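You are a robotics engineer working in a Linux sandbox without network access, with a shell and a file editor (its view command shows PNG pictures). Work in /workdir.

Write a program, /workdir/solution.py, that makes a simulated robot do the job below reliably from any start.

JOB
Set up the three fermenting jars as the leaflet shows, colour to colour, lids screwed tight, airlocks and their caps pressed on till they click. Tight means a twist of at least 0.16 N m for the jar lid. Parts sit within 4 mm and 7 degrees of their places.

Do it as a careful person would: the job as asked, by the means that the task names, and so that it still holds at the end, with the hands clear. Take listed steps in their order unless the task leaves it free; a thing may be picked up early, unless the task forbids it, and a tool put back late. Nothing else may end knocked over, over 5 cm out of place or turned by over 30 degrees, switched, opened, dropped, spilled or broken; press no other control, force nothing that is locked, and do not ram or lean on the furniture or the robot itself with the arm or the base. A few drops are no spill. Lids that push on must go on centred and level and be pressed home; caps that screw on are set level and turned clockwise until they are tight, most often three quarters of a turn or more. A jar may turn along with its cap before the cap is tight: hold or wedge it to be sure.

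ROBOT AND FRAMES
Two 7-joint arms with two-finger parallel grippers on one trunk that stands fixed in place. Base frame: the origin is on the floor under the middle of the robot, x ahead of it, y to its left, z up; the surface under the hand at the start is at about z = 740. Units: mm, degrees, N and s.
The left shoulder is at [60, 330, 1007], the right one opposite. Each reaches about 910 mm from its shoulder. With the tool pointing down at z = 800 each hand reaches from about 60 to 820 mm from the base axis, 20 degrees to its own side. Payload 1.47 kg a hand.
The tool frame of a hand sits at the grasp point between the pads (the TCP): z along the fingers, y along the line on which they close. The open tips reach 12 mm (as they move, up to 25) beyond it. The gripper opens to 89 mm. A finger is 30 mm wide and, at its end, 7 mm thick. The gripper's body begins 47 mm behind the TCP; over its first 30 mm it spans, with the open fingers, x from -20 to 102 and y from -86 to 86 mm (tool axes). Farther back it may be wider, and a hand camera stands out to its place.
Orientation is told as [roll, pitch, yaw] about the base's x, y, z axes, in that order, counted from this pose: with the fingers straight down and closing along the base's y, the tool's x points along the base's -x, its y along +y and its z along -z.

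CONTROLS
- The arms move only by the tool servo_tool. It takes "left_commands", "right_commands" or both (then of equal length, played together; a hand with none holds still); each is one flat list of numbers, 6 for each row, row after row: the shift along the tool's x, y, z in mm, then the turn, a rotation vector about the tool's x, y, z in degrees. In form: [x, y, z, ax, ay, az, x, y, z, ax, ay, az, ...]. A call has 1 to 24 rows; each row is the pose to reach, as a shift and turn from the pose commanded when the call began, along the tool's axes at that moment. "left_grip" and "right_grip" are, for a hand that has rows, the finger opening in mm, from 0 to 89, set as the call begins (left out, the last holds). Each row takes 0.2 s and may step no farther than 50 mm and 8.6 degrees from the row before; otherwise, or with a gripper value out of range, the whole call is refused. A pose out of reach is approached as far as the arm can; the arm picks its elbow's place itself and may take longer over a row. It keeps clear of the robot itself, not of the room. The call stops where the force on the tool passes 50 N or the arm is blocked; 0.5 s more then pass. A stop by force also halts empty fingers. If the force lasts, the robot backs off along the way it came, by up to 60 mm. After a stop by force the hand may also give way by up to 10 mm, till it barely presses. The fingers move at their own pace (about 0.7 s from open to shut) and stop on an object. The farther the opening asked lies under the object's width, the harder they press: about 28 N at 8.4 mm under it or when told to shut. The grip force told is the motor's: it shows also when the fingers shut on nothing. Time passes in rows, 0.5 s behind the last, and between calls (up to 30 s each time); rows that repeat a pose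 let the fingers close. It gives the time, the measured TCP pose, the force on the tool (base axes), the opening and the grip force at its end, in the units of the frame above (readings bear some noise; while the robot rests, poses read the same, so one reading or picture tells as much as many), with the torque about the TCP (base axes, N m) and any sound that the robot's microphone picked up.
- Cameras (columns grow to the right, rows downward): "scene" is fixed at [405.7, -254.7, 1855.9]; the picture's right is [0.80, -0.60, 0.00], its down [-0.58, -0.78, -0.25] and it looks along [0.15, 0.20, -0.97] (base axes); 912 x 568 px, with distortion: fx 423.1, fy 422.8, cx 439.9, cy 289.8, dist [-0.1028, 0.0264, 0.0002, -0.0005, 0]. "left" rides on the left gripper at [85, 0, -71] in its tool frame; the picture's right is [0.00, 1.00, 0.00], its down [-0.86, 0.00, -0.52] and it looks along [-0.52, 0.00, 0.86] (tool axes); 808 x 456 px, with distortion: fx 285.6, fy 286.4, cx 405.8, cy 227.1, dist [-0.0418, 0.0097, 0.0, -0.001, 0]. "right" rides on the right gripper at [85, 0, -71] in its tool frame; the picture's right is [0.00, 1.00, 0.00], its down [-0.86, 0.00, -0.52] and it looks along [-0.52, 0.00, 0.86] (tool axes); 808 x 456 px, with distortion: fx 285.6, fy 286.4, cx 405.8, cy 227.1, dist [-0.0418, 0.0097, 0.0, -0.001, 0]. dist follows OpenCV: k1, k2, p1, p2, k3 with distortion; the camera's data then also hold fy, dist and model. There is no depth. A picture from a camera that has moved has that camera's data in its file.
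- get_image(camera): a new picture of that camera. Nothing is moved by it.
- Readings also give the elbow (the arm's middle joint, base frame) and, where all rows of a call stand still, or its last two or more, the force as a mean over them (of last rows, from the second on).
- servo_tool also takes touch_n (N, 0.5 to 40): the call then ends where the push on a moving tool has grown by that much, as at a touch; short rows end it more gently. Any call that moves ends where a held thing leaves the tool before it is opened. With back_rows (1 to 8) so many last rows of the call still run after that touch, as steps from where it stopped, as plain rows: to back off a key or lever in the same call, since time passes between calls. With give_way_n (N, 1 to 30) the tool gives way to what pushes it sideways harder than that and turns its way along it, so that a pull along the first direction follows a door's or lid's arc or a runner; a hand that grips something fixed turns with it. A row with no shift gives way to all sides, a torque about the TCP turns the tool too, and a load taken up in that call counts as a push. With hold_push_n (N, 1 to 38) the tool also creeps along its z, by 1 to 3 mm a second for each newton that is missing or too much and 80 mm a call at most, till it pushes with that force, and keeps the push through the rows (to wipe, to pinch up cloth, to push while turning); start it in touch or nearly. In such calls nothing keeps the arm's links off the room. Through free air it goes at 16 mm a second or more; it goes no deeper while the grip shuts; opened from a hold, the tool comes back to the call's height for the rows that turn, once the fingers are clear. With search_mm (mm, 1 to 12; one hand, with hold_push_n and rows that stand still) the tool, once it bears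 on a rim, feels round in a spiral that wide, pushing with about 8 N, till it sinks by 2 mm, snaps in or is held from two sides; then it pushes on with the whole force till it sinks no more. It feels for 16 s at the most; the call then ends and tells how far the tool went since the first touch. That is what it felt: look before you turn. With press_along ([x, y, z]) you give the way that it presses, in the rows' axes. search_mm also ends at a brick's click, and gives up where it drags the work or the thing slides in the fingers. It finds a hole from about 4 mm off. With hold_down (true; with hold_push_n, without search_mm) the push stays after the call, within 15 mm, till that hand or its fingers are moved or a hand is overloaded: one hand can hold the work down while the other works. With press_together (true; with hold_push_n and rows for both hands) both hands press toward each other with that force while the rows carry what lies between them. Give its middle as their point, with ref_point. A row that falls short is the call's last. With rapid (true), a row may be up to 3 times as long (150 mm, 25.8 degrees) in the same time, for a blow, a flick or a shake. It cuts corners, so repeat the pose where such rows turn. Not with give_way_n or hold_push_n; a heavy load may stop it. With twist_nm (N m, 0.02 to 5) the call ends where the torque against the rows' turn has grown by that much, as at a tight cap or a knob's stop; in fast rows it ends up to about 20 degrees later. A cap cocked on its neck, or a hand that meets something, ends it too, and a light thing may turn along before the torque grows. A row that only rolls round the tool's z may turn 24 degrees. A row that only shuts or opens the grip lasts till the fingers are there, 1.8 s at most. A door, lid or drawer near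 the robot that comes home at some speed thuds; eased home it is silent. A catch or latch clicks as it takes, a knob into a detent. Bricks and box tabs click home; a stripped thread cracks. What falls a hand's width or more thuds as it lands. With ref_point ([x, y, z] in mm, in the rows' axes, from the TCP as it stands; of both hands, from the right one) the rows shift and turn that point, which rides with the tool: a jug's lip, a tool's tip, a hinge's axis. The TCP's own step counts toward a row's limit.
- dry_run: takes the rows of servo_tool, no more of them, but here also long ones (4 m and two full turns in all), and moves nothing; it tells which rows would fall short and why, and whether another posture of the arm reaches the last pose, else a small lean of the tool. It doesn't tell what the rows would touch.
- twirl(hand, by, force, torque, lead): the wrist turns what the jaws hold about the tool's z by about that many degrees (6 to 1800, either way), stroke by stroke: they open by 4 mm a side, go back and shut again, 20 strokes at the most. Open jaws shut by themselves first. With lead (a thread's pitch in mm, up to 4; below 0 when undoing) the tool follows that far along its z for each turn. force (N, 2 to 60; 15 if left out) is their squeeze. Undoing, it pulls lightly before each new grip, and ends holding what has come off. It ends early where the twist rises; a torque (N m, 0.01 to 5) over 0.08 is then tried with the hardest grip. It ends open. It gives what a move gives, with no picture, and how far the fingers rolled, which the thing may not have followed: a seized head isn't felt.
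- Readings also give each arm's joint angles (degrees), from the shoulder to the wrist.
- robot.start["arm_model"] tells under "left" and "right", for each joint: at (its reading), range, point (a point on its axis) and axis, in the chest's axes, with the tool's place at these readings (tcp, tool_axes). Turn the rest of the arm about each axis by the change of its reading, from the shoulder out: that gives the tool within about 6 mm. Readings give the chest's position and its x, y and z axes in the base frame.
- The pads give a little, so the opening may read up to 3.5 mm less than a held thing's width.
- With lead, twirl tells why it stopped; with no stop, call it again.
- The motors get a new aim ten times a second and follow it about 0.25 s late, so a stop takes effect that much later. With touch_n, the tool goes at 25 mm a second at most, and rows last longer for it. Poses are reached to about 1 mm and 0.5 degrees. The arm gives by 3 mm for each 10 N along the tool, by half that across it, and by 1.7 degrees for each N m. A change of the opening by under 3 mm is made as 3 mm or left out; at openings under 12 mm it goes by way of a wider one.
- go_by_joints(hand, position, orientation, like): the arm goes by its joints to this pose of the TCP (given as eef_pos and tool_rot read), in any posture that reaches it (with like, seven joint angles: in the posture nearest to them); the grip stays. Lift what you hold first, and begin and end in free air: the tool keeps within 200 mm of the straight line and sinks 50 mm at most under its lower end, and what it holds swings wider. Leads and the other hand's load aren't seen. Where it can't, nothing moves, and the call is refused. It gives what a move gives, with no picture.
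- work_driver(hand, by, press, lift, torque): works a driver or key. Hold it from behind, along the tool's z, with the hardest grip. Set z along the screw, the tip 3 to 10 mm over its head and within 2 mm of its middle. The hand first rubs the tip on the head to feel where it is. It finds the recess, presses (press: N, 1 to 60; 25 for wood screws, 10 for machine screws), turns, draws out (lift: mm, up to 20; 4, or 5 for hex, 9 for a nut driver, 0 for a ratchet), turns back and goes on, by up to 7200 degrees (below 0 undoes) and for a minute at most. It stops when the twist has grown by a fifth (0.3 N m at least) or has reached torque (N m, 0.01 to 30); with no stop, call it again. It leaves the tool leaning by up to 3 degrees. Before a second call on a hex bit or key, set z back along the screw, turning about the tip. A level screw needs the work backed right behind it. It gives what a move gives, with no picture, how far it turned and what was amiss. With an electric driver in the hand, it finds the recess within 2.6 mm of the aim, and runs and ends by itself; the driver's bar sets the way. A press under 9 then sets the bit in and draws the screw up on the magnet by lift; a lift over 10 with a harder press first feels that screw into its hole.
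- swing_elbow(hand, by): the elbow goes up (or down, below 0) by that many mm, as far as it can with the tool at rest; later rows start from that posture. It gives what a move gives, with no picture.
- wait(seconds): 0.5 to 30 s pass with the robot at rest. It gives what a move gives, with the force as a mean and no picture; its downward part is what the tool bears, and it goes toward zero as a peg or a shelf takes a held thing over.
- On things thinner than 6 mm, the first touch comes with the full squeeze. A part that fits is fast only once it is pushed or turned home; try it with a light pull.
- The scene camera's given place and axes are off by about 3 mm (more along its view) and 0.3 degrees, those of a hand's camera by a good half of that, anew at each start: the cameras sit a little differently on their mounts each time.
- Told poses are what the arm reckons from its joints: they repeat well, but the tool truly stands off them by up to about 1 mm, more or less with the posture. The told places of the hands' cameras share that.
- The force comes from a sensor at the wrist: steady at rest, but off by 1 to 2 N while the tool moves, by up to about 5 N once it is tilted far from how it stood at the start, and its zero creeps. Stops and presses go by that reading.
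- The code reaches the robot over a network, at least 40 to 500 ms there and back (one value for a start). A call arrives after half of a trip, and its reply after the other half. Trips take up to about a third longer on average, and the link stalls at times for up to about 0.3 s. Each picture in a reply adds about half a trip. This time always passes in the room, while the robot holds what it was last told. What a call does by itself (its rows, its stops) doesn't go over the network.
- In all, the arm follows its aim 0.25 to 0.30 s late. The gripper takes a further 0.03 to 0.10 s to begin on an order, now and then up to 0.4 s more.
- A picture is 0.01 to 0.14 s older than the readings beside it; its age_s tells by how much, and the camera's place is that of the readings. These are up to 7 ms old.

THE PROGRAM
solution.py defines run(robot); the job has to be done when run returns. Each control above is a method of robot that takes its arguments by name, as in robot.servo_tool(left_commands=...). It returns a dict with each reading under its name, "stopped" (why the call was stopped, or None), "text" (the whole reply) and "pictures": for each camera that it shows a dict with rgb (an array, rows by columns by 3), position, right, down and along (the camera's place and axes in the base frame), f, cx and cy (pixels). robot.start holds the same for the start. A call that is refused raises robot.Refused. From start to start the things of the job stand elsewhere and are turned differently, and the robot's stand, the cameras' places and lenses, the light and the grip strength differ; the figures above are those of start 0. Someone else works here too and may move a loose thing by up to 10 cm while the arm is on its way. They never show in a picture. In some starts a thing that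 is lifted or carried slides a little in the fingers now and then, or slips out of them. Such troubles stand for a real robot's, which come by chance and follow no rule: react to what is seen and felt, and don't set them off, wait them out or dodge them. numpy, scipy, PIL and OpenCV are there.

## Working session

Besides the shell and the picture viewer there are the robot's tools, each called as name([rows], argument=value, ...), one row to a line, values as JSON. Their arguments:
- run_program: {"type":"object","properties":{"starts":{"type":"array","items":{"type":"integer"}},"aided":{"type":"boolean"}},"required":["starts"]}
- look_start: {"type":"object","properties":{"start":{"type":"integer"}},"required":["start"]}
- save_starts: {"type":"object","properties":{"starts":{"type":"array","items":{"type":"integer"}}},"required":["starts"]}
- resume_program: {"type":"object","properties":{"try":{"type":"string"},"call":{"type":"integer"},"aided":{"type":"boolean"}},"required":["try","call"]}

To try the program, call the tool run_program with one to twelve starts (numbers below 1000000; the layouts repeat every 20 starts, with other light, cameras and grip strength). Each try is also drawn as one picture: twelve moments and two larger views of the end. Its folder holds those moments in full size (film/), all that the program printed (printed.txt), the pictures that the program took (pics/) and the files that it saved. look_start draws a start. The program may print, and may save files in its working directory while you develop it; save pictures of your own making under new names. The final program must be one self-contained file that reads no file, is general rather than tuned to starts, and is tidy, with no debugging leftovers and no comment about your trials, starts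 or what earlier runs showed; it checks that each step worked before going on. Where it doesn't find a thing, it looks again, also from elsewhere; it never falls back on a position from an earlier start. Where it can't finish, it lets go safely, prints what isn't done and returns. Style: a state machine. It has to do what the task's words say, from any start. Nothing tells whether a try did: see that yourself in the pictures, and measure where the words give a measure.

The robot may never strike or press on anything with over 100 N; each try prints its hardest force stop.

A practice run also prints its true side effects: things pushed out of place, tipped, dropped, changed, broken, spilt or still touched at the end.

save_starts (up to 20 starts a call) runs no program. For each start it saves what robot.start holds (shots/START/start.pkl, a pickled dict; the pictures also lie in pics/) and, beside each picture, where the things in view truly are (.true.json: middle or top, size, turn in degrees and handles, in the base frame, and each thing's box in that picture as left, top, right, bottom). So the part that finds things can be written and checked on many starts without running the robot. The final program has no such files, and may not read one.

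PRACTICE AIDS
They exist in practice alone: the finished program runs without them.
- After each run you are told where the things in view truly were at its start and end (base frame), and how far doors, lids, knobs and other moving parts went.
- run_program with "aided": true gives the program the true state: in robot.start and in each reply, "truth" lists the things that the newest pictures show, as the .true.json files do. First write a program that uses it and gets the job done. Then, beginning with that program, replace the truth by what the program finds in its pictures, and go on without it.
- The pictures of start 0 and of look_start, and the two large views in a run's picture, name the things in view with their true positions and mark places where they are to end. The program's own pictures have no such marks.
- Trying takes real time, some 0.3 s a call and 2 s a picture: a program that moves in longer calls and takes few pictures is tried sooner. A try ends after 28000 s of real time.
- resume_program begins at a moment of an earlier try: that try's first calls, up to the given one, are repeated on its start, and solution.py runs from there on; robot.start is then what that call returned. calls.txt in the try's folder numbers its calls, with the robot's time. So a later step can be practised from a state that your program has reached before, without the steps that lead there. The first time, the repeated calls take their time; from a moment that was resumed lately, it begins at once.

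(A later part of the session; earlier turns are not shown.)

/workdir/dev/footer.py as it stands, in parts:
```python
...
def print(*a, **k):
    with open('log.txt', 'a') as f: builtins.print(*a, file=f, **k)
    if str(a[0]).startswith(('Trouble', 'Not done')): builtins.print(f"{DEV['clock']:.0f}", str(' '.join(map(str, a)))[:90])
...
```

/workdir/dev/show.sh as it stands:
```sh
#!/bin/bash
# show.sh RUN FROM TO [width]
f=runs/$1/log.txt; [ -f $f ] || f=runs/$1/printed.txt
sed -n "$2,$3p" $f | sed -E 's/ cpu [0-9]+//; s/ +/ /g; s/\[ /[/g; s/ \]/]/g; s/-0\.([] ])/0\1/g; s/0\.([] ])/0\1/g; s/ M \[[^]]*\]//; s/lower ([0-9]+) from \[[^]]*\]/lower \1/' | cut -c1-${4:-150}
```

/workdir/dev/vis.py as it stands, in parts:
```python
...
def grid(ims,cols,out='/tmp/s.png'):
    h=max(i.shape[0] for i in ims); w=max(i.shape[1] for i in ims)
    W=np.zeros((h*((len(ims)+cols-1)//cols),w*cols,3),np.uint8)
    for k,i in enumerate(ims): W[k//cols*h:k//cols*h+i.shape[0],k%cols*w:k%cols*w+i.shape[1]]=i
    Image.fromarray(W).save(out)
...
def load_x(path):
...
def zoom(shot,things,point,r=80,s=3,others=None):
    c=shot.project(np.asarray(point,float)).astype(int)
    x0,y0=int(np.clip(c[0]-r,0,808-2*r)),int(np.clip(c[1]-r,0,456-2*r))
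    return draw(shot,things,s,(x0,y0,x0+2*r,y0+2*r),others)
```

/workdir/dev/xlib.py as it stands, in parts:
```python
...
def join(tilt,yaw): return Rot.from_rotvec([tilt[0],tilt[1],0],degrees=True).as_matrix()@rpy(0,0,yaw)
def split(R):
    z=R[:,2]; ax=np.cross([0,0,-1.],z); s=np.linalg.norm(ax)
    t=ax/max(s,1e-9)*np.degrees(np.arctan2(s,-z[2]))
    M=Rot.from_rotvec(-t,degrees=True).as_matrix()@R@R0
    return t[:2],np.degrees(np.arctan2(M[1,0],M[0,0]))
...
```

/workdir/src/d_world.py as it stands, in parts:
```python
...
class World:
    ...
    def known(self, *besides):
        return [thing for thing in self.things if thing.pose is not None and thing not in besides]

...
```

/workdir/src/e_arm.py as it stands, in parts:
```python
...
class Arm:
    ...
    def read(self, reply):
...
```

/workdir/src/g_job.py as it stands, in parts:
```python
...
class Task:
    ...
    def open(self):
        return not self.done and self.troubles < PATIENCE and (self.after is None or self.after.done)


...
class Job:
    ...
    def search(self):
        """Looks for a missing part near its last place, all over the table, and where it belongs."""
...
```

```bash
cd /workdir && dev/show.sh 018_start16 275 300 200; echo; dev/show.sh 018_start18 222 285 190
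```

```text
 x78 measure orange airlock True 0.39 moved [0.3 0.1 0] [0 0 0]
 lower 12 to [1.1 0.5 17.7] touch True part-goal [1.2 0.5 1.7] F [-0.7 -0.8 1.3] o 39.3
 883 seat r [582.1 -100 920.2] yaw -153 lean 1 o 39.3 j [14, 21, 12, 98, -5, 61, 0]
 x79 measure orange cap True 0.58 moved [-0.7 -0.2 0.4] [0 0 0]
 lower 5 to [0.1 0.9 5.8] touch True F [-0.3 -1. 0.9] o 16.0
 * ['heard: snap']
 lower 28 to [0.9 0.5 27.1] touch True F [-1.2 -0.1 1.9] o 16.0
 899 press r [580.1 -101.2 969.] yaw -153 lean 0 o 16.0 j [14, 19, 12, 93, -4, 69, 0]
 x80 sits orange cap True 0.56
 901 verify r [580 -101.6 972.7] yaw -153 lean 0 o 16.0 j [14, 19, 12, 92, -4, 69, 0]
 elbow [63. -23. -47. 133. -18. 64. -104.] -> [40 -17. -27. 134. -8. 62. -113.]
 seek slate [440 255.] 0.49
 923 search l [441.2 254.8 959.2] yaw -71 lean 0 o 88.8 j [7, -15, 4, 134, 1, 61, 119]
 lower 3 to [0.3 -0.1 6.] touch True F [0.1 0.7 2.2] o 2.1
 * ['stopped in row 17 (left hand): the force on the tool passed its limit at 50 N (the readings are from after the stop); the commanded pose is now the me']
 947 drag l [449.1 241.4 890.2] yaw 120 lean 0 o 10.7 j [26, -8, -13, 139, -2, 48, -45]
 seek slate [451. 237.] 0.54
 962 search l [439.7 254.8 960.1] yaw -71 lean 0 o 88.8 j [1, -16, 10, 134, 3, 61, 118]
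 lower 3 to [-0.1 -0.4 6.] touch True F [0.7 0.5 0] o 1.7
 990 drag l [463.5 217.9 889.3] yaw 120 lean 0 o 11.5 j [17, -4, -1, 135, 0, 49, -44]
 seek slate [466. 217.] 0.51
 1006 search l [450.3 237. 960.4] yaw -73 lean 0 o 88.8 j [-3, -13, 16, 131, 4, 61, 117]
 lower 3 to [0.4 0.2 5.9] touch True F [0.3 1.4 1.7] o 1.3
 1032 drag l [476.9 198.7 886.6] yaw 120 lean 0 o 8.0 j [10, 0, 8, 131, 0, 49, -42]
 seek slate [478. 201.] 0.51
 1047 search l [466. 217.4 960.2] yaw -75 lean 0 o 88.4 j [-4, -9, 19, 127, 3, 61, 118]

 lower 4 to [1. 0 6.8] touch True part-goal [-167.2 23.4 -71.4] F [0.1 0.2 0.6] o 33.1
 838 set_down l [398.3 -32.9 841.4] yaw 82 lean 1 o 42.1 j [50, 15, -3, 120, 1, 45, -52]
== 838 orange airlock at [400 -19.9 757.] -> orange lid: right w 33.6 cost 2.9 leans [45, 45] psi [62, -75]
 x65 measure orange airlock True 0.39 moved [1.8 -0.9 0] [0 0 0]
 x65 measure bell True 0.54 moved [-0.1 -3. 0] [0 0 0]
 847 approach r [396.4 -45.4 836.1] yaw -98 lean 45 o 47.5 j [40, 1, -9, 147, 92, 34, -133]
 lower 5 to [0.2 0.4 -0.1] touch False F [-0.4 0.1 1.5] o 47.5
 855 grasp r [398.5 -46.3 770.2] yaw -98 lean 45 o 32.8 j [38, 14, -9, 144, 104, 37, -148]
 864 carry r [578.3 -20 912.7] yaw 120 lean 45 o 32.8 j [26, 38, -15, 81, 52, 84, 56]
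 x66 in hand orange airlock [-1.1 0 -1.1 0 0 0] score 0.16
 x66 measure orange lid True 0.49 moved [-1.1 0.2 -0.2] [0 0 0]
 lower 5 to [0.5 0.2 0] touch False part-goal [0.3 -0.1 -9.] F [0 -0.2 1.] o 32.8
 872 seat r [578.4 -19.7 911.2] yaw 120 lean 45 o 32.8 j [26, 38, -15, 80, 52, 84, 57]
 x67 in hand orange airlock [0.1 0 0.1 0 0.3 0] score 0.14
 x67 measure orange lid True 0.51 moved [0 0.3 -0.4] [0 0 0]
 lower 5 to [-0.3 0.4 0.2] touch False part-goal [-0.6 0.8 -8.9] F [-0.1 -0.4 1.3] o 32.8
 880 seat r [576.9 -18.5 911.1] yaw 120 lean 45 o 32.8 j [26, 38, -14, 81, 52, 84, 56]
 x68 in hand orange airlock [0 0 0 0 0.3 0] score 0.16
 x68 measure orange lid True 0.51 moved [0 0.1 -0.4] [0 0 0]
 lower 5 to [-0.2 0.5 -0.2] touch False part-goal [-0.1 -0.7 -9.2] F [-0.2 -0.1 1.3] o 32.8
 888 seat r [578.2 -20.1 911.1] yaw 120 lean 45 o 32.8 j [25, 38, -14, 81, 52, 84, 56]
 x69 in hand orange airlock [-0.1 0 0 0 0 0] score 0.13
 x69 measure orange lid True 0.48 moved [-0.1 0 -0.3] [0 0 0]
 lower 5 to [0.7 0.4 0.1] touch False part-goal [1.1 1.7 -8.9] F [0 -0.2 1.2] o 32.8
 x72 measure orange lid True 0.59 moved [-0.1 0.2 0.7] [0 0 0]
Trouble: the orange airlock does not go in
 913 recover r [568.8 68.4 991.9] yaw -22 lean 0 o 32.8 j [30, 38, 13, 60, -8, 83, -116]
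 923 carry r [579. -18.9 911.1] yaw 120 lean 46 o 32.8 j [22, 38, -9, 80, 49, 83, 58]
 x73 in hand orange airlock [-0.2 0 -0.1 0 0 0] score 0.14
 x73 measure orange lid True 0.48 moved [-0.4 -0.3 -0.4] [0 0 0]
 lower 5 to [0.1 0 -0.1] touch False part-goal [-1.2 -0.6 -9.2] F [-0.2 0 1.3] o 32.8
 931 seat r [577.2 -19.7 911.] yaw 120 lean 45 o 32.8 j [22, 37, -8, 81, 49, 82, 58]
 x74 in hand orange airlock [0.1 0 0 0 0.3 0] score 0.16
 x74 measure orange lid True 0.50 moved [0.5 0 -0.3] [0 0 0]
 lower 5 to [0.2 0.7 0.2] touch False part-goal [1.4 0.1 -8.7] F [-0.1 0 1.3] o 32.8
 938 seat r [580.2 -20.2 910.5] yaw 120 lean 46 o 32.8 j [20, 38, -8, 80, 49, 83, 57]
 x75 in hand orange airlock [0.2 0.1 0 0 0.2 0] score 0.14
 x75 measure orange lid True 0.49 moved [-0.1 -0.1 -0.3] [0 0 0]
 lower 5 to [-0.2 0.5 0.1] touch False part-goal [-0.3 2.2 -8.9] F [-0.2 0.3 1.2] o 32.8
 946 seat r [577.5 -17.3 911.3] yaw 120 lean 46 o 32.8 j [22, 38, -10, 81, 50, 83, 57]
 x76 in hand orange airlock [0.3 0 0 0 0 0] score 0.14
 x76 measure orange lid True 0.51 moved [0.1 0.1 -0.5] [0 0 0]
 lower 5 to [0.2 0.1 0] touch False part-goal [-0.5 -1.6 -9.] F [-0.2 0.2 1.1] o 32.8
 x79 measure orange lid True 0.61 moved [-0.1 0.7 0.7] [0 0 0]
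Trouble: the orange airlock does not go in
 972 recover r [568.4 68.1 991.7] yaw -22 lean 0 o 32.8 j [27, 38, 18, 61, -12, 82, -114]
 x80 in hand orange airlock [-1.3 0 1.1 0 -0.8 0] score 0.17
 x80 measure bell True 0.40 moved [1. 1.4 0] [0 0 0]
 lower 4 to [0.8 -0.3 13.9] touch True part-goal [-136.9 216.3 -64.] F [0.3 -0.8 2.3] o 32.8
 989 set_down r [375.9 227. 844.2] yaw 164 lean 44 o 42.1 j [84, 43, -14, 86, -41, 60, 114]
 elbow [60 -31. -40 143. -35. 54. 58.] -> [52. -28. -33. 144. -30 52. 54.]
 x83 measure bell True 0.59 moved [-0.9 1.4 0] [0 0 0]
 seek orange airlock [406. 215.] 0.42
 1015 search l [399.9 219.8 959.4] yaw -78 lean 0 o 88.6 j [8, -22, 9, 139, 4, 62, 116]
== 1015 orange airlock at [405.6 215.1 757.] -> orange lid: right w 33.6 cost 3.6 leans [45, 45] psi [-93, -75]
 elbow [51. -20 -61. 119. -19. 72. 16.] -> [23. -11. -37. 120 -8. 70 6.]
 x84 measure orange airlock True 0.36 moved [0.2 -0.8 0] [0 0 -0.3]
 1029 approach r [379.9 223. 834.9] yaw 163 lean 45 o 47.2 j [62, 44, 17, 84, -62, 71, 123]
 lower 5 to [0.1 0.4 -0.3] touch False F [-0.5 -0.4 1.5] o 47.2
 1037 grasp r [380.8 222.5 769.9] yaw 162 lean 45 o 33.8 j [63, 52, 14, 82, -64, 68, 128]
 1045 carry r [578.3 -19.2 912.9] yaw 120 lean 45 o 33.8 j [-1, 39, 24, 83, 31, 73, 67]
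 x85 in hand orange airlock [0.1 0 2.1 0 -0.5 0] score 0.50
 x85 measure orange lid True 0.50 moved [-0.2 -0.6 -0.5] [0 0 0]
 lower 5 to [0.9 -0.1 17.7] touch True part-goal [3. 0.7 8.7] F [-0.7 0.1 1.8] o 33.8
```

```bash
cd /workdir && sed -n 290,312p runs/018_start15/log.txt | cut -c1-260; grep -n "heard" runs/018_start15/log.txt; sed -n 318,345p runs/018_start15/log.txt | cut -c1-200; tail -5 runs/018_start15/calls.txt; cat /tmp/v.py; cat dev/vis.py
```

```text
      x77 in hand orange cap [ 0.1  0.1  0.9 -0.  -1.5 -0. ] score 0.52
      x77 measure stand True 0.41 moved [1.1 0.6 0. ] [ 0.  -0.   0.1]
      x77 measure orange airlock True 0.31 moved [ 0.2 -0.  -0. ] [ 0.  0. -0.]
      lower 12 from [-0.  -0.9 29.7] to [ 1.9  0.4 19.1] touch True part-goal [2.  0.4 3.1] F [-0.8 -0.7  1. ] M [0.07, -0.11, 0.0] o 39.2
   936 seat r [ 598.1 -164.3  922.7] yaw -164 lean 2 o 39.2 j [9, 19, 9, 101, -4, 59, 3]
      x78 measure orange cap True 0.49 moved [-0.2 -0.1  0.2] [0. 0. 0.]
      lower 5 from [-0.1  0.5 15.2] to [ 0.4  0.2 12.5] touch True  F [-0.4 -0.4  1.3] M [0.09, -0.05, 0.01] o 16.3
      lower 28 from [ 0.4  0.2 28. ] to [ 2.4 -0.2 28.5] touch True  F [-1.6 -1.1  2.4] M [0.05, -0.05, 0.0] o 13.3
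      lower 38 from [ 2.4 -0.2 38. ] to [ 3.6 -0.8 36.5] touch True  F [-2.4 -1.1  5.4] M [-0.02, 0.0, -0.02] o 17.8
Trouble: the orange cap did not click
   958 recover r [ 597.1 -165.2  988.7] yaw -164 lean 0 o 15.9 j [9, 17, 9, 91, -3, 72, 3]
      x79 measure orange cap True 0.49 moved [-0.4  0.3  0.2] [0. 0. 0.]
      lower 5 from [ 0.4 -0.1 15.1] to [-0.  -0.1 12.1] touch True  F [-0.6 -0.4  0.7] M [0.06, -0.06, 0.01] o 15.9
      lower 28 from [-0.  -0.1 28. ] to [ 1.3 -0.6 28.2] touch True  F [-0.2 -1.2  2.1] M [0.02, -0.08, 0.03] o 6.3
      lower 38 from [ 1.3 -0.6 38. ] to [ 3.6 -0.  37.4] touch True  F [-0.8 -0.5  2.6] M [0.06, -0.04, 0.0] o 12.9
Trouble: the orange cap did not click
   977 recover r [ 596.2 -164.5  988.6] yaw -164 lean 0 o 15.9 j [10, 17, 9, 92, -3, 71, 3]
      x80 measure orange cap True 0.49 moved [0.1 0.1 0.1] [ 0.  0. -0.]
      lower 5 from [-0.2  0.1 14.8] to [-0.1  0.1 12. ] touch True  F [-0.5 -0.6  1. ] M [0.08, -0.06, 0.0] o 15.9
      lower 28 from [-0.1  0.1 28. ] to [ 0.5  0.1 27.8] touch True  F [-1.7 -0.1  2.6] M [0.02, -0.06, 0.01] o 15.9
      lower 38 from [ 0.5  0.1 38. ] to [ 3.4  0.7 38.1] touch True  F [-0.2 -0.1  1.2] M [0.07, -0.07, 0.0] o 15.5
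   994 press r [ 595.9 -164.6  976.5] yaw -164 lean 0 o 16.3 j [10, 17, 9, 94, -3, 69, 3]
      x81 sits orange cap True 0.51
177:      * ['heard: snap']
194:      * ['heard: snap']
223:      * ['heard: snap']
322:      * ['heard: snap']
339:      * ['heard: snap']
   1006 grasp r [449.  -45.4 767.1] yaw -135 lean 0 o 39.2 j [20, 22, 16, 126, -11, 33, -1]
   1010 carry r [597.2 -88.3 939.8] yaw -149 lean 0 o 39.2 j [14, 25, 13, 89, -6, 67, -3]
      x83 in hand purple cap [-0.3  0.   0.5 -0.  -1.4 -0. ] score 0.48
      x83 measure purple airlock True 0.11 moved [-0.2  0.   0.1] [0. 0. 0.]
      * ['heard: snap']
      lower 12 from [-0.3 -0.1 30.3] to [ 1.2  0.7 16.2] touch True part-goal [1.4 0.8 0.2] F [-0.9 -0.7  0.4] M [0.09, -0.11, -0.01] o 39.2
   1016 seat r [597.1 -87.7 919.5] yaw -149 lean 2 o 39.2 j [14, 24, 12, 94, -6, 61, -3]
      x84 sits purple cap True 0.58
   1021 verify r [596.6 -88.4 973.8] yaw -149 lean 0 o 48.1 j [14, 23, 13, 86, -5, 72, -3]
== 1021 cpu 58 green cap at [ 442.3 -325.9  745.8] -> green airlock: right w 39.4 cost 0.2 leans [0, 0] psi [-1, -3]
      x85 measure green cap True 0.63 moved [ 0.2 -0.1  0. ] [ 0.  -0.   0.1]
   1025 approach r [ 440.6 -325.   831.7] yaw -180 lean 0 o 53.3 j [0, -4, 1, 146, 0, 38, 1]
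      lower 5 from [ 0.5  0.1 40.3] to [-0.1 -0.3 -0. ] touch False  F [-0.6 -0.4  0.4] M [0.1, -0.11, -0.01] o 53.3
   1032 grasp r [ 442.3 -326.1  766.4] yaw 180 lean 0 o 39.6 j [0, 8, 1, 147, 0, 25, 1]
   1038 carry r [597.8 -12.4 939.4] yaw -152 lean 0 o 39.6 j [20, 33, 15, 77, -8, 71, 7]
      x86 in hand green cap [-0.1  0.1 -0.3 -0.  -1.3 -0. ] score 0.50
      x86 measure green airlock True 0.18 moved [ 0.6 -0.8  0. ] [ 0.  0. -0.]
      lower 12 from [-0.6 -0.7 29.5] to [ 1.2  0.1 17.4] touch True part-goal [1.4 0.2 1.4] F [-1.   0.   0.4] M [0.05, -0.07, -0.02] o 39.6
   1043 seat r [596.7 -12.6 919.9] yaw -152 lean 2 o 39.6 j [19, 32, 15, 83, -9, 65, 8]
      x87 measure green cap True 0.57 moved [-0.5 -0.5  0.5] [0. 0. 0.]
      lower 5 from [-0.3 -0.4 14.6] to [0.4 0.4 6.2] touch True  F [-0.5 -0.5  1.1] M [0.08, -0.09, -0.01] o 15.5
      * ['heard: snap']
      lower 28 from [ 0.4  0.4 28. ] to [ 1.   0.9 26.7] touch True  F [-1.6 -0.5  1.9] M [0.06, -0.05, 0.0] o 15.5
   1060 press r [595.8 -13.  968.6] yaw -152 lean 0 o 15.5 j [20, 31, 15, 75, -8, 75, 7]
      x88 sits green cap True 0.58
   1061 verify r [595.7 -12.8 972.6] yaw -152 lean 0 o 15.5 j [20, 31, 15, 74, -8, 75, 7]
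== 1061 cpu 59 slate at [695.6  93.5 769.9] -> stand: left w 5.8 cost 0.7 leans [15, 15] psi [101, 112]
      x89 measure slate True 0.55 moved [ 0.4  0.5 -0. ] [ 0.   0.  -0.6]
463 1132.1 s servo_tool
464 1132.4 s get_image
465 1137.3 s servo_tool
466 1137.6 s get_image
467 1144.4 s servo_tool
exec(open('/workdir/dev/vis.py').read())
run=sys.argv[1]; ims=[]
for n in sys.argv[2:]:
    shot,w,d=load_x(f'/workdir/runs/{run}/x{int(n):03d}')
    im=draw(shot,w.known(),1); cv2.putText(im,f"{n} {d['state']}",(5,20),0,0.7,(255,255,255),2)
    ims.append(im)
grid(ims,2)
import sys,glob,pickle,json,time
sys.path.insert(0,'/workdir/dev')
for f in sorted(glob.glob('/workdir/src/[a-d]_*.py')): exec(compile(open(f).read(),f,'exec'))
from PIL import Image
np.set_printoptions(suppress=True,linewidth=170,precision=2)
def truth(s):
    seen={}
    for c in ('scene','left','right'):
        for t in json.load(open(f'/workdir/shots/{s%20}/pics/000_{c}.true.json'))['things']: seen[(t['name'],tuple(t['centre']))]=t
    return list(seen.values())
def draw(shot,things,s=1,box=None,others=None):
    im=shot.picture['rgb'].copy()
    im[~shot.clear]=im[~shot.clear]//2+np.uint8([60,0,0])
    x0,y0,x1,y1=box or (0,0,808,456)
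    im=cv2.resize(im[y0:y1,x0:x1],None,fx=s,fy=s,interpolation=cv2.INTER_CUBIC)
    for t in things:
        L=outline(shot,t.shape,t.pose,[o for o in (others or things) if o is not t])
        for p in L.pixels: cv2.circle(im,tuple((((p-(x0,y0)+0.5)*s-0.5)*16).round().astype(int)),12,(0,255,255),-1,cv2.LINE_AA,4)
    return im
def crop(shot,t,others,s=4,r=None):
    c=shot.project(t.middle); r=r or int(t.shape.size*286/norm(t.middle-shot.place)*1.3+4)
    x0,y0=int(max(0,c[0]-r)),int(max(0,c[1]-r))
    return draw(shot,[t],s,(x0,y0,min(808,x0+2*r),min(456,y0+2*r)),others)
def grid(ims,cols,out='/tmp/s.png'):
    h=max(i.shape[0] for i in ims); w=max(i.shape[1] for i in ims)
    W=np.zeros((h*((len(ims)+cols-1)//cols),w*cols,3),np.uint8)
    for k,i in enumerate(ims): W[k//cols*h:k//cols*h+i.shape[0],k%cols*w:k%cols*w+i.shape[1]]=i
    Image.fromarray(W).save(out)
def load_survey(s):
    d=pickle.load(open(sorted(glob.glob(f'/workdir/runs/01[01]_start{s}/shots.pkl'))[-1],'rb'))
    cams={'left':Camera(),'right':Camera()}
    return [Shot(q['pic'],cams[q['side']],q['opening']) for q in d['shots'] if q['tag']!='start'],cams
def report(w,s):
    T=truth(s); out=[]
    for t in w.things:
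        if t.pose is None: out.append(f'!!{t.name} MISSING'); continue
        c=t.middle; near=min(T,key=lambda q:norm(c[:2]-q['centre'][:2])); d=norm(c[:2]-near['centre'][:2])
        out.append(f"{t.name}:{getattr(t,'score',0):.2f}"+(f"/{d:.1f}" if d<25 else f"@{c[0]:.0f},{c[1]:.0f}"))
    for q in T:
        if min(norm(t.middle[:2]-q['centre'][:2]) for t in w.known())>4: out.append(f"!!unmatched {q['name']} {q['centre']}")
    print(s,' '.join(out))
def load_x(path):
    if not path.endswith('.pkl'): path=glob.glob(path+'*.pkl')[0]
    d=pickle.load(open(path,'rb'))
    p=dict(d['pic']); p['rgb']=cv2.imdecode(p['rgb'],1)
    cam=Camera(); cam.error=d['error']; cam.table_colours=list(d['colours'])
    shot=Shot(p,cam,d['opening'])
    w=World(); w.table=d['table']
    for t,f in zip(w.things,d['poses']): t.pose=f
    w.on_stand=[w.things[i] for i in d['on_stand']]
    d['part']=None if d['part'] is None else w.things[d['part']]
    d['support']=None if d['support'] is None else w.things[d['support']]
    return shot,w,d
def zoom(shot,things,point,r=80,s=3,others=None):
    c=shot.project(np.asarray(point,float)).astype(int)
    x0,y0=int(np.clip(c[0]-r,0,808-2*r)),int(np.clip(c[1]-r,0,456-2*r))
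    return draw(shot,things,s,(x0,y0,x0+2*r,y0+2*r),others)
```

```bash
cd /workdir && cat src/b_shapes.py
```

```text
# ---------------------------------------------------------------- shapes

# A solid is a rectangle (core: its half sizes) widened by a radius that varies with the height.
Solid = namedtuple("Solid", "profile core centre glass")
Spots = namedtuple("Spots", "colour points low high", defaults=[-2, 2])


def turned(*profile, glass=False):
    return Solid(np.array(profile, float), np.zeros(2), np.zeros(2), glass)


def block(size, low, high, corner=0.5, centre=(0, 0), glass=False):
    return Solid(np.array([(corner, low), (corner, high)], float), np.array(size) / 2 - corner,
                 np.array(centre, float), glass)


def circle(radius, height, centre=(0, 0)):
    return Solid(np.array([(radius, height)], float), np.zeros(2), np.array(centre, float), False)


def oblong(size, height, centre=(0, 0)):
    return Solid(np.array([(0.5, height)]), np.array(size) / 2 - 0.5, np.array(centre, float), False)


def dots(radius, height, count=6):
    return [radius * towards(angle) + UP * height for angle in np.arange(count) * 360 / count]


def rims(solid, spacing):
    """Points and tangents along the level edges of a solid."""
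    for radius, height in solid.profile:
        middle = np.r_[solid.centre, height]
        core = np.r_[solid.core, 0]
        count = 4 * int(np.clip(round(1.6 * radius / spacing), 1 if core.any() else 3, 10))
        for angle in (np.arange(count if radius > 2 else 0) + 0.5) * 360 / count:
            out = towards(angle)
            yield middle + np.sign(out) * core + radius * out, np.cross(UP, out)
        for angle in (0, 90, 180, 270):
            out, along = towards(angle), towards(angle + 90)
            half = abs(along @ core)
            count = int(2 * half / spacing + 0.5)
            for share in (np.arange(count) + 0.5) / max(count, 1) * 2 - 1:
                yield middle + out * (abs(out @ core) + radius) + along * half * share, along


def flanks(solid, eye, spacing):
    """Points and tangents along the sides of a solid's silhouette, as seen from the eye."""
    corners = list(itertools.product((-1, 1), repeat=2)) if solid.core.any() else [(0, 0)]
    for (low_radius, low), (high_radius, high) in zip(solid.profile, solid.profile[1:]):
        count = int((high - low) / spacing + 0.5)
        shares = (np.arange(count)[:, None] + 0.5) / max(count, 1)
        for corner in corners if count else ():
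            middle = np.r_[solid.centre + solid.core * corner, 0]
            radius = low_radius + (high_radius - low_radius) * (eye[2] - low) / (high - low)
            distance = norm((eye - middle)[:2])
            for side in (-1, 1) if abs(radius) < distance else ():
                out = towards(heading(eye - middle) + side * np.degrees(np.arccos(radius / distance)))
                if np.all(out[:2] * corner >= 0):
                    start = middle + low_radius * out + UP * low
                    line = middle + high_radius * out + UP * high - start
                    yield start + shares * line, np.tile(unit(line), (count, 1))


class Shape:
    """Solids, coloured spots and further edges on them (marks).

    Spots may name the range of elevations (as sines) from which they show.
    The rest is how it is laid out on the table, the falls are turns in which it may come to lie.
    The landings are how it may be set down; a flat shape drops back to its rest from a slant.
    The period is the smallest turn about its z after which it looks the same, 0 if it is round.
    A smooth shape shows no edges but its silhouette.
    """

    def __init__(self, solids, spots, marks=(), rest=np.eye(4), falls=(), flat=False, period=0,
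                 smooth=False, spacing=4.0):
        self.solids, self.rest, self.period = solids, rest, period
        self.smooth, self.spacing = smooth, spacing
        self.spots = [Spots(colour, np.array(points, float), *sines) for colour, points, *sines in spots]
        edges = [edge for solid in (*solids, *marks) for edge in rims(solid, spacing)]
        self.points, self.tangents = np.array(edges).transpose(1, 0, 2)
        self.middle = (self.points.min(0) + self.points.max(0)) / 2
        self.size = norm(self.points - self.middle).max()
        self.falls = [self.resting(turn(fall)) for fall in falls]
        self.landings = [rest] + [self.resting(turn((0, tilt, 0))) for tilt in (25, 50, 90) if flat]

    def resting(self, axes):
        """The pose with given axes in which it touches a table, with its middle over the origin."""
        return pose(-np.r_[(axes @ self.middle)[:2], (self.points @ axes[2]).min()], axes)

    @cached_property
    def slants(self):
        """Poses in which it may be propped against something."""
        return [self.resting(turn((0, tilt, 0)) @ turn(UP * yaw)) for tilt in range(18, 163, 18)
                for yaw in np.linspace(0, self.period, max(1, self.period // 30), endpoint=False)]

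    def tipped(self, frame):
        """By how much it leans otherwise than it was laid out."""
        return abs(angle_between(frame[2, :3], UP) - angle_between(self.rest[2, :3], UP))

    def spots_from(self, direction):
        return [spots[:2] for spots in self.spots if spots.low <= unit(direction)[2] <= spots.high]

    def edges(self, eye):
        sides = [side for solid in self.solids for side in flanks(solid, eye, self.spacing)]
        return [np.concatenate(parts) for parts in zip((self.points, self.tangents), *sides)]

    def hides(self, points):
        hidden = np.zeros(points.shape[:-1], bool)
        height = points[..., 2]
        for solid in self.solids:
            if not solid.glass:
                radii, heights = solid.profile.T
                out = (np.abs(points[..., :2] - solid.centre) - solid.core).clip(0)
                hidden |= ((norm(out) < np.interp(height, heights, radii) - 0.3)
                           & (height > heights[0] + 0.1) & (height < heights[-1] - 0.1))
        return hidden

    def distance(self, points):
        """How far points lie outside the shape; below zero within it."""
        distance = np.inf
        for solid in self.solids:
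            radii, heights = solid.profile.T
            out = norm((np.abs(points[..., :2] - solid.centre) - solid.core).clip(0)) - radii.max()
            over = np.maximum(heights[0] - points[..., 2], points[..., 2] - heights[-1])
            own = np.hypot(out.clip(0), over.clip(0)) + np.minimum(np.maximum(out, over), 0)
            distance = np.minimum(distance, own)
        return distance


ON_SIDE, UPSIDE_DOWN = (0, 90, 0), (0, 180, 0)
COLOURS = ("green", "purple", "orange")
FILLINGS = {"green": "cabbage", "purple": "beetroot", "orange": "carrot"}
POCKETS = {"green": -76.0, "purple": 0.0, "orange": 76.0}
SLOT, HOLE = -138.0, 136.3

STAND = Shape(
    [block((334, 88.3), 0, 29.5, centre=(0, -4.9))],
    [(colour, [(POCKETS[colour] + x, -40, 30) for x in (-16, 0, 16)])
     for colour in ("purple", "green", "orange")]
    + [("brown", [(x, y, 30) for x in (-160, -114, 114, 160) for y in (-35, 28)])],
    [*(oblong((58.4, 58.4), 29.5, (x, 0)) for x in POCKETS.values()),
     *(oblong((48, 10), 29.8, (x, -40)) for x in POCKETS.values()),
     oblong((42, 22.2), 29.5, (SLOT, 0)), circle(16.7, 29.5, (HOLE, 0))],
    period=360, spacing=8)
RACK = Shape(
    [block((194.5, 43.2), 0, 15.5)], [("shade", [(x, 0, 14) for x in (-70, 0, 70)])],
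    [circle(5.2, 15.5, (x, 0)) for x in (-70, 0, 70)], period=180, spacing=7)
LEAFLET = Shape([block((420, 2), 0, 300)], [], rest=pose((0, 0, 2), turn((-30, 0, 0))),
                period=360, spacing=12)
WEIGHT = Shape(
    [turned((18, 1.5), (18, 9)), turned((6.9, 9), (6.9, 23.7))],
    [("stone", dots(12, 10) + [(0, 0, 24)])], falls=[(0, 127, 0)], flat=True, spacing=3)
BELL = Shape(
    [turned((9.4, 0), (9.4, 30.6))],
    [("white", dots(3.5, 31), 0.5), ("white", [(0, 0, z) for z in range(5, 26, 4)], -0.7, 0.7),
     ("white", dots(8, 0, 3), -2, -0.7), ("black", dots(2.5, 0, 9), -2, -0.6)],
    [circle(6.3, 0), circle(9.4, 27.3), circle(9.4, 28.3)], falls=[ON_SIDE, UPSIDE_DOWN], spacing=3)
SLATE = Shape(
    [block((39.6, 19.8), 0, 21.8), block((45.6, 5.8), 22.3, 59.8)],
    [("black", [(x, 0, z) for x in (-15, 0, 15) for z in (30, 54)])],
    falls=[ON_SIDE, (100, 0, 0)], period=180)
TAMPER = Shape(
    [turned((14.8, 0), (14.8, 35.5), (9, 46)), turned((9, 46), (9, 97.7)),
     turned((9, 97.7), (12, 104), (12, 110.3), (8, 117))],
    [("walnut", [(0, 0, z) for z in (10, 30, 55, 80, 105)])], falls=[(0, 92, 0)], smooth=True)


def jar_shape(colour):
    return Shape(
        [block((50, 50), 6, 45.5, 3.5), block((55.5, 55.5), 0, 59.3, 9, glass=True),
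         turned((23.2, 67), (23.2, 76), glass=True)],
        [(FILLINGS[colour], list(itertools.product((-18, 18), (-18, 18), (14, 28, 42))))],
        [circle(20, 75)], falls=[ON_SIDE], period=90, spacing=5)


def lid_shape(colour):
    return Shape([turned((26, 0), (26, 14.8)), turned((9, 14.8), (9, 22.5))],
                 [(colour, dots(19, 14.5, 8)), ("black", [(0, 0, 20)])],
                 [circle(4.8, 22.5), circle(23.7, 0)], falls=[ON_SIDE, UPSIDE_DOWN], flat=True)


def cup_shape(colour):
    return Shape(
        [turned((4.2, 0), (4.2, 10)), turned((6.8, 10), (6.8, 21.8)),
         turned((6.8, 21.8), (16.8, 26.7), (16.8, 71.8))],
        [(colour, [(0, 0, z) for z in (4, 10, 16, 22, 46)] + dots(11, 27, 4) + dots(11, 68, 4))],
        [circle(16.8, 64)], rest=pose((-36, 0, 17), turn(ON_SIDE)), falls=[UPSIDE_DOWN], spacing=3)


def cap_shape(colour):
    return Shape([turned((19.7, 0), (19.7, 11.5))], [(colour, dots(14, 12) + [(0, 0, 12)])],
                 [circle(17.3, 0)], falls=[ON_SIDE, UPSIDE_DOWN], flat=True, spacing=3)


class Thing:
    def __init__(self, name, shape):
        self.name, self.shape = name, shape
        self.pose, self.score = None, 0.0
        self.refuted = []

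    @property
    def middle(self):
        return apply(self.pose, self.shape.middle)

    @property
    def tipped(self):
        return self.shape.tipped(self.pose)

    @property
    def fallen(self):
        return self.tipped > 45

    def distance(self, points):
        return self.shape.distance(apply(inverse(self.pose), points))

    def trust(self, frame):
        """How much a fit counts; less for each one like it that has proved wrong."""
        return 0.7 ** sum(norm(frame[:3, 3] - wrong[:3, 3]) < 25 and frame[:3, 2] @ wrong[:3, 2] > 0.9
                          for wrong in self.refuted)


# ---------------------------------------------------------------- the hand

CAMERA_MOUNT = pose((85, 0, -70.5), turn((0, -31.1, 0)) @ turn((0, 0, 90)))


def fingertip(opening):
    """How far the fingers reach beyond the TCP."""
    return np.sqrt(55 ** 2 - (opening - 17) ** 2 / 4) - 29.8


def prism(across, corners):
    """The corners (2 x 2 x 2 x 3) of a piece with four given corners in the tool's y and z."""
    return np.array([[(x, *corner) for corner in corners] for x in across], float).reshape(2, 2, 2, 3)


def box(across, along, deep):
    return prism(across, list(itertools.product(along, deep)))


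def finger_pieces(opening):
    half, tip = opening / 2, fingertip(opening)
    elbow = (57 + opening / 3, -28 - opening * 0.42)
    pieces = [box((-15, 15), (half, half + 7), (tip - 13, tip)),
              box((-15, 15), (half, half + 13), (tip - 37, tip - 13)),
              box((-12, 12), (half + 2, half + 20), (tip - 58, tip - 37)),
              prism((-10, 10), [(half + 6, tip - 50), (half + 20, tip - 38), (15, -80), elbow])]
    return pieces + [piece * (1, -1, 1) for piece in pieces]


BODY_PIECES = [box((-22, 33), (-38, 38), (-65, -45)), box((-38, 38), (-56, 56), (-150, -65)),
               box((-57, -30), (-18, 18), (-115, -78)), box((33, 116), (-18, 18), (-100, -58))]


def skin(piece, spacing):
    """Points all over the surface of a piece."""
    shares = [np.linspace(0, 1, 2 + int(norm(np.diff(piece, axis=axis)).max() / spacing))
              for axis in range(3)]
    weights = [np.stack([1 - share, share], 1) for share in shares]
    lattice = np.einsum("ia,jb,kc,abcd->ijkd", *weights, piece)
    outer = np.ones(lattice.shape[:3], bool)
    outer[1:-1, 1:-1, 1:-1] = False
    return lattice[outer]
```

```bash
cd /workdir && export OMP_NUM_THREADS=1 && python3 /tmp/v.py 018_start15 77 78 81 84 && grep -n "9[3-9][0-9]\.[0-9] s" runs/018_start15/calls.txt | head -50 | tr '\n' ';'; ls runs/018_start15/film; tail -30 runs/018_start15/printed.txt
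```

```text
366:366 931.1 s servo_tool;367:367 931.4 s get_image;368:368 933.1 s servo_tool;369:369 936.3 s servo_tool;370:370 937.7 s servo_tool;371:371 939.8 s servo_tool;372:372 941.3 s servo_tool;373:373 941.7 s get_image;374:374 943.6 s servo_tool;375:375 945.4 s servo_tool;376:376 949.5 s servo_tool;377:377 953.7 s servo_tool;378:378 955.5 s servo_tool;379:379 956.9 s servo_tool;380:380 958.3 s servo_tool;381:381 959.8 s servo_tool;382:382 960.0 s get_image;383:383 962.0 s servo_tool;384:384 963.8 s servo_tool;385:385 967.9 s servo_tool;386:386 972.3 s servo_tool;387:387 974.2 s servo_tool;388:388 975.6 s servo_tool;389:389 977.0 s servo_tool;390:390 978.4 s servo_tool;391:391 978.7 s get_image;392:392 980.6 s servo_tool;393:393 982.5 s servo_tool;394:394 986.8 s servo_tool;395:395 991.0 s servo_tool;396:396 992.9 s servo_tool;397:397 994.3 s servo_tool;398:398 995.7 s servo_tool;399:399 996.0 s get_image;400:400 999.6 s servo_tool;401:401 999.9 s get_image;00_0s.png
01_41s.png
02_67s.png
03_138s.png
04_176s.png
05_245s.png
06_305s.png
07_488s.png
08_633s.png
09_874s.png
10_1025s.png
11_1145s.png
156 Trouble: the carrot jar sat askew in the fingers
221 Trouble: the cabbage jar, or something beside it, has been moved
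957 Trouble: the orange cap did not click
976 Trouble: the orange cap did not click
```

View /tmp/s.png

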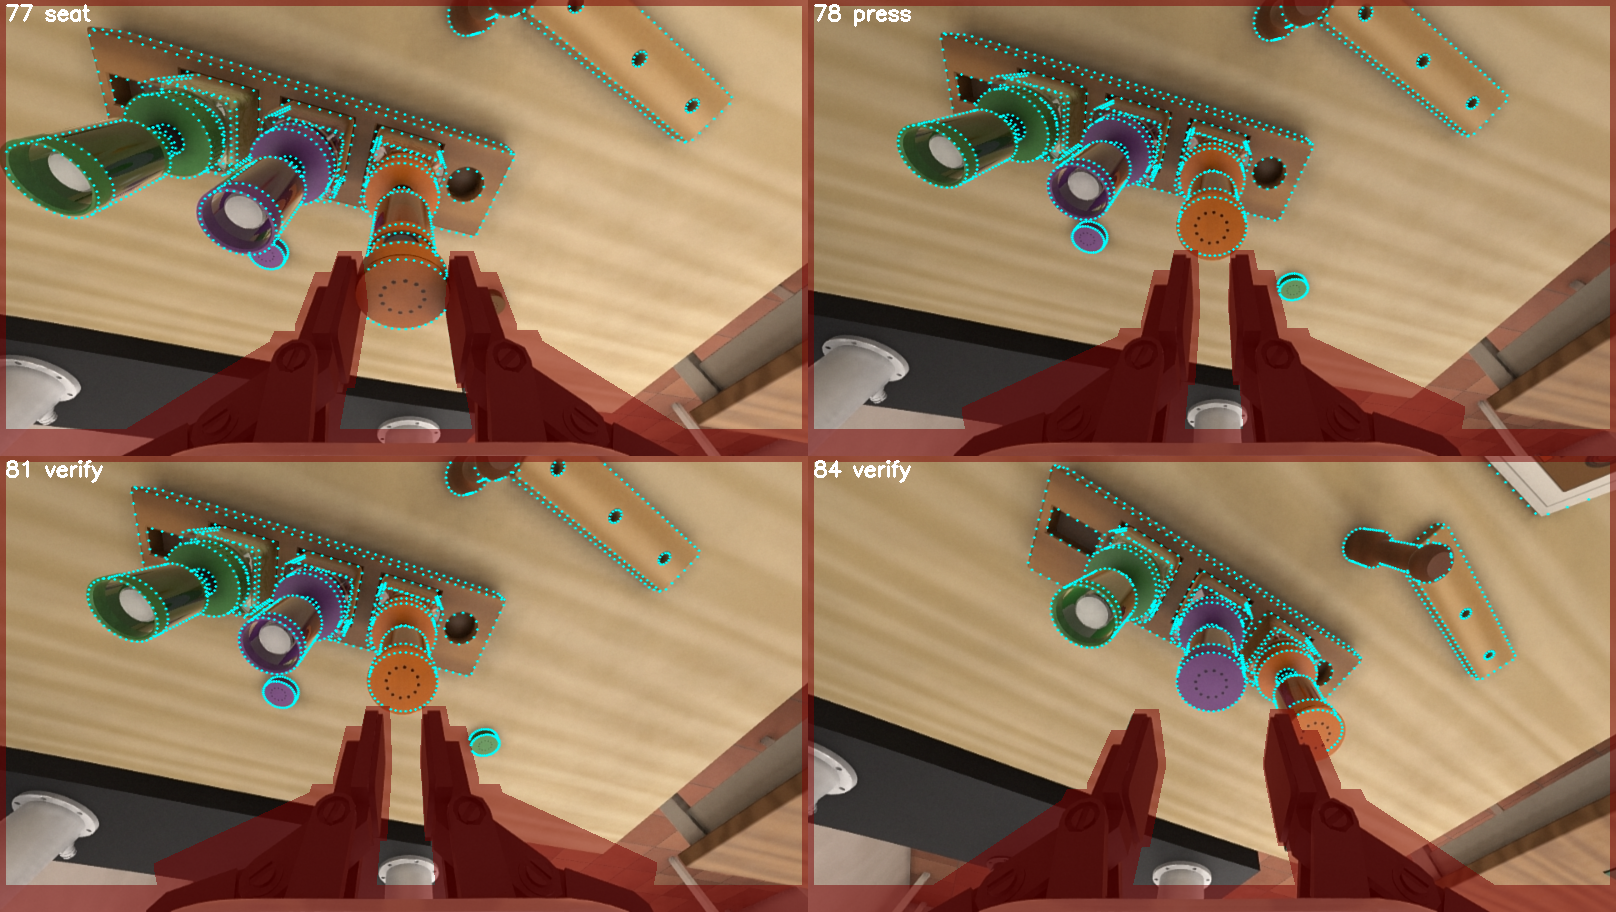

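```bash
cd /workdir && export OMP_NUM_THREADS=1 && ls runs/018_start15 | tail -22 | tr '\n' ' ' && cat > /tmp/z.py <<'E'
exec(open('/workdir/dev/vis.py').read())
run=sys.argv[1]; name=sys.argv[2]; ims=[]
for n in sys.argv[3:]:
    shot,w,d=load_x(f'/workdir/runs/{run}/x{int(n):03d}')
    t=[t for t in w.things if t.name==name][0]
    im=zoom(shot,[t],t.middle,r=66,s=4,others=w.known()); cv2.putText(im,f"{n} {d['state']}",(5,20),0,0.7,(255,255,255),2)
    ims.append(im)
grid(ims,3)
E
python3 /tmp/z.py 018_start15 "orange cap" 77 78 81 84 88 95
```

```text
x076_approach.pkl x077_seat.pkl x078_press.pkl x079_press.pkl x080_press.pkl x081_verify.pkl x082_approach.pkl x083_seat.pkl x084_verify.pkl x085_approach.pkl x086_seat.pkl x087_press.pkl x088_verify.pkl x089_approach.pkl x090_seat.pkl x091_verify.pkl x092_approach.pkl x093_seat.pkl x094_verify.pkl x095_inspect.pkl x096_inspect.pkl x097_inspect.pkl 
```

View /tmp/s.png

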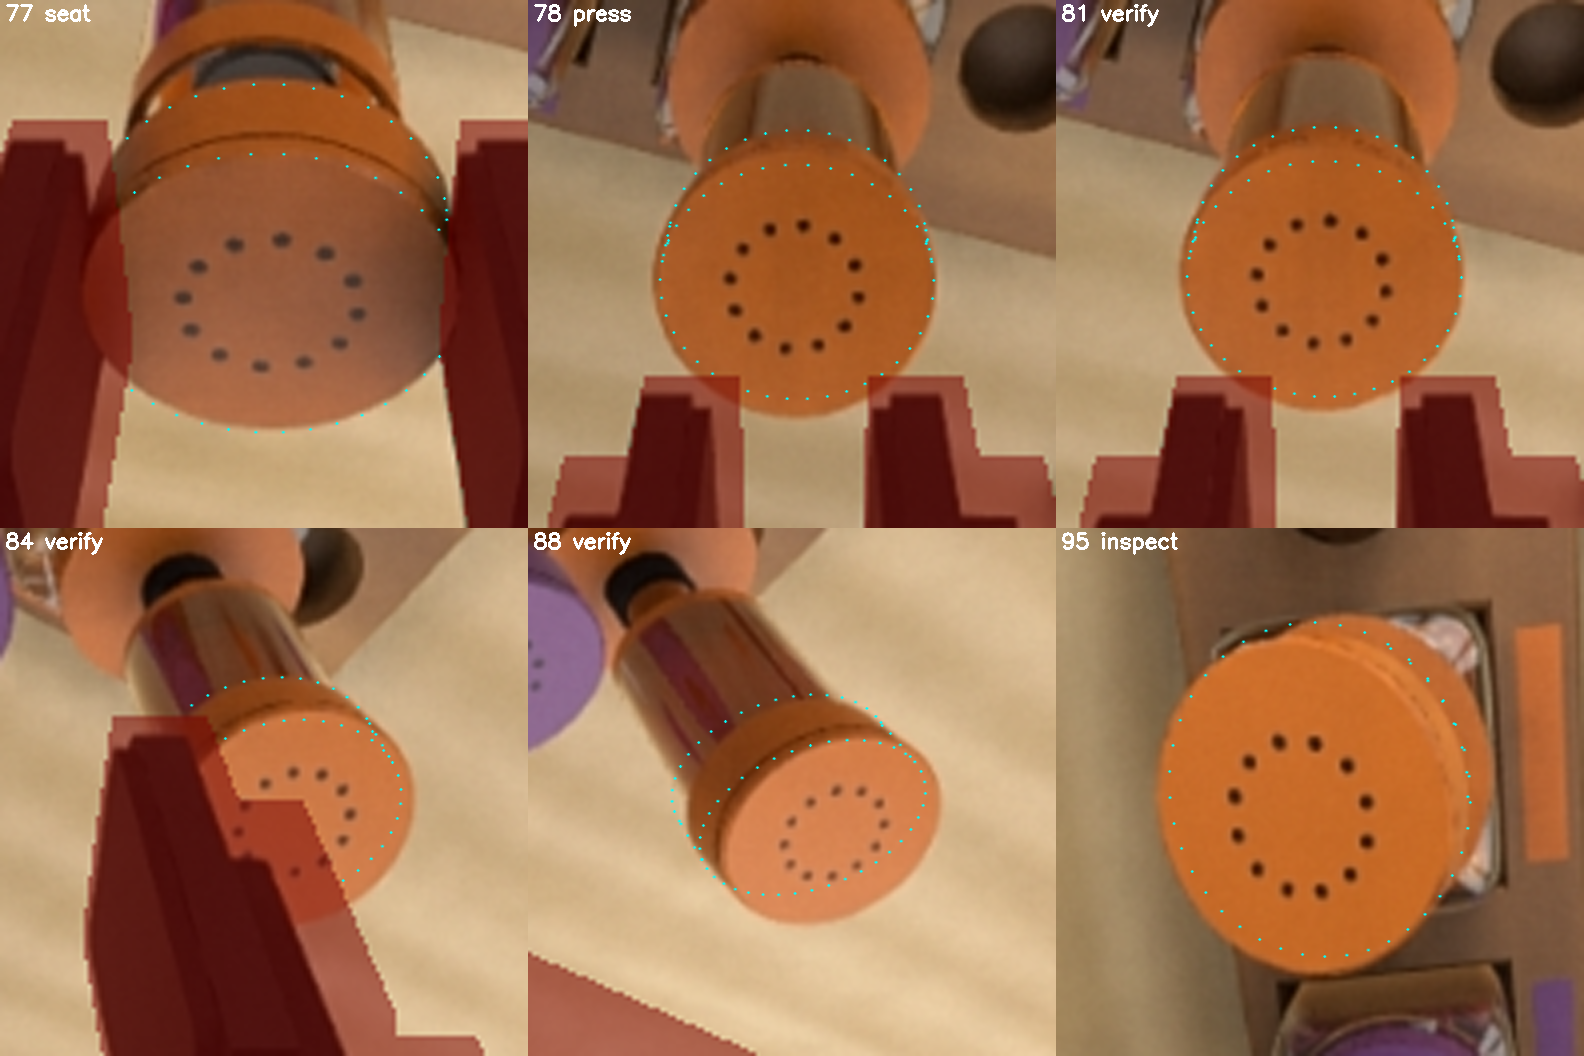

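```bash
cd /workdir && cat > dev/stats.py <<'E'
import re,glob,sys
kind=sys.argv[1]
for f in sorted(glob.glob('runs/01[4-9]_*')+glob.glob('runs/0[2-9]*_*')):
    try: L=open(f+'/log.txt').read().split('\n')
    except: L=open(f+'/printed.txt').read().split('\n')
    cur=None; out=[]
    for l in L:
        if l.startswith('=='):
            cur=kind in l.split(' at ')[0] and 'VIA' not in l
            if cur: out.append('')
        elif cur:
            m=re.search(r'lower (\d+) from \[([^\]]*)\] to \[([^\]]*)\] touch (\w+) (?:part-goal \[([^\]]*)\])?',l)
            if m:
                a=list(map(float,m[2].split())); b=list(map(float,m[3].split()))
                if m[5]: out[-1]+=f" s{float(m[5].split()[2]):.1f}"+('' if m[4]=='True' else 'x')
                elif a[2]<20 and m[1]=='5': out[-1]+=f" p{b[2]-4:.1f}"
                elif m[1]!='5': out[-1]+=f" P{m[1]}:{b[2]-a[2]:.1f}"
            if 'snap\'' in l: out[-1]+=' *'
            if 'Trouble' in l: out[-1]+=' T'
            m=re.search(r'rolled: ([\d]+)',l)
            if m: out[-1]+=' r'+m[1]
    print(f[5:],'|'.join(o for o in out if o))
E
python3 dev/stats.py " cap" | cut -c1-220
```

```text
014_start1  s1.5 p1.9 * P28:-1.2| s1.0 p1.8 * P28:-1.3| s1.4 p1.7 * P28:-1.0
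014_start10  s1.2 p1.8 * P28:-0.8| s1.6 p2.0 * P28:-1.1| s1.0x s-0.4x s1.0x s3.6 p2.1 * P28:-1.1
014_start3  s1.4x s1.4x s8.1 s4.7 T p1.9 * P28:-1.2| s1.1x s1.0x s1.1x s5.9 T s-0.3x s4.6 T p1.8 * P28:-0.8| s1.6 p1.6 * P28:-0.9
014_start4  s1.3 p1.5 * P28:-1.5| s1.4 p1.5 * P28:-1.3| s-0.7 p1.6 * P28:-1.0
014_start5  s1.2 p1.8 * P28:-1.2| s1.5 p1.9 * P28:-1.1| s1.0 p1.9 * P28:-0.2
014_start7  s1.4 p1.3 * P28:-0.8| s4.9 p1.5 * P28:-0.9| s1.7 p1.5 * P28:-1.1
014_start8  s-0.2x s-0.0x s-1.1x s-0.6x T s-0.8x s5.9 s-0.7x s6.7 T s2.1 p8.7 T p1.6 * P28:-1.1| s1.4 p1.6 * P28:-1.1| * s0.4
014_start9  s1.1 p2.1 * P28:-0.8| * s0.2| s1.6 p1.8 * P28:-0.8
015_start11  s0.7 p2.0 * P28:-1.0| s1.3 p1.6 * P28:-0.9| s0.7 p1.9 * P28:-1.3
015_start12  s1.2 p1.8 * P28:-1.0| s1.6 p1.8 * P28:-1.2| * s-0.6
015_start13  s1.7 p2.1 * P28:-1.1| T| s1.3 p2.2 * P28:-1.1
015_start14  s0.6 p1.6 * P28:-1.1| s4.3 p1.9 * P28:-1.1
015_start2  s1.5 p1.8 * P28:-1.0| s1.2 p1.9 * P28:-0.8 T T T T T T T T T T
015_start6  s1.2 p1.7 * P28:-0.7| * s-0.1
016_start0 
016_start9 
017_start0  P3:-19.3 T| P3:-19.6| s-152.3
017_start9  s-151.6
018_start13  s3.2 p2.3 * P28:-1.1| s2.4 p2.3 * P28:-1.3| s2.0 p2.3 * P28:-1.2
018_start14 
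018_start15  s3.1 p8.5 P28:0.5 P38:-1.5 T p8.1 P28:0.2 P38:-0.6 T p8.0 P28:-0.2 P38:0.1| * s0.2| s1.4 p2.2 * P28:-1.3
018_start16  s4.3 p1.6 * P28:-0.9| s1.8 p1.7 * P28:-0.9| s1.7 p1.8 * P28:-0.9 P3:-20.3 P3:-19.2 P3:-19.6 P3:-20.1 P3:-20.6 P3:-20.3
018_start17  s1.5 p1.9 * P28:-0.6| * s0.7| s1.5 p1.9 * P28:-1.3
018_start18  s1.1 p1.1 * P28:-0.2
018_start19 
018_start22  s1.4 p1.2 * P28:-1.0| s1.0 p1.3 * P28:-0.9| s1.1 p1.2 * P28:-0.3
018_start6  s1.2 p1.6 * P28:-1.0| * s0.4| s1.9 p1.6 * P28:-1.3
```

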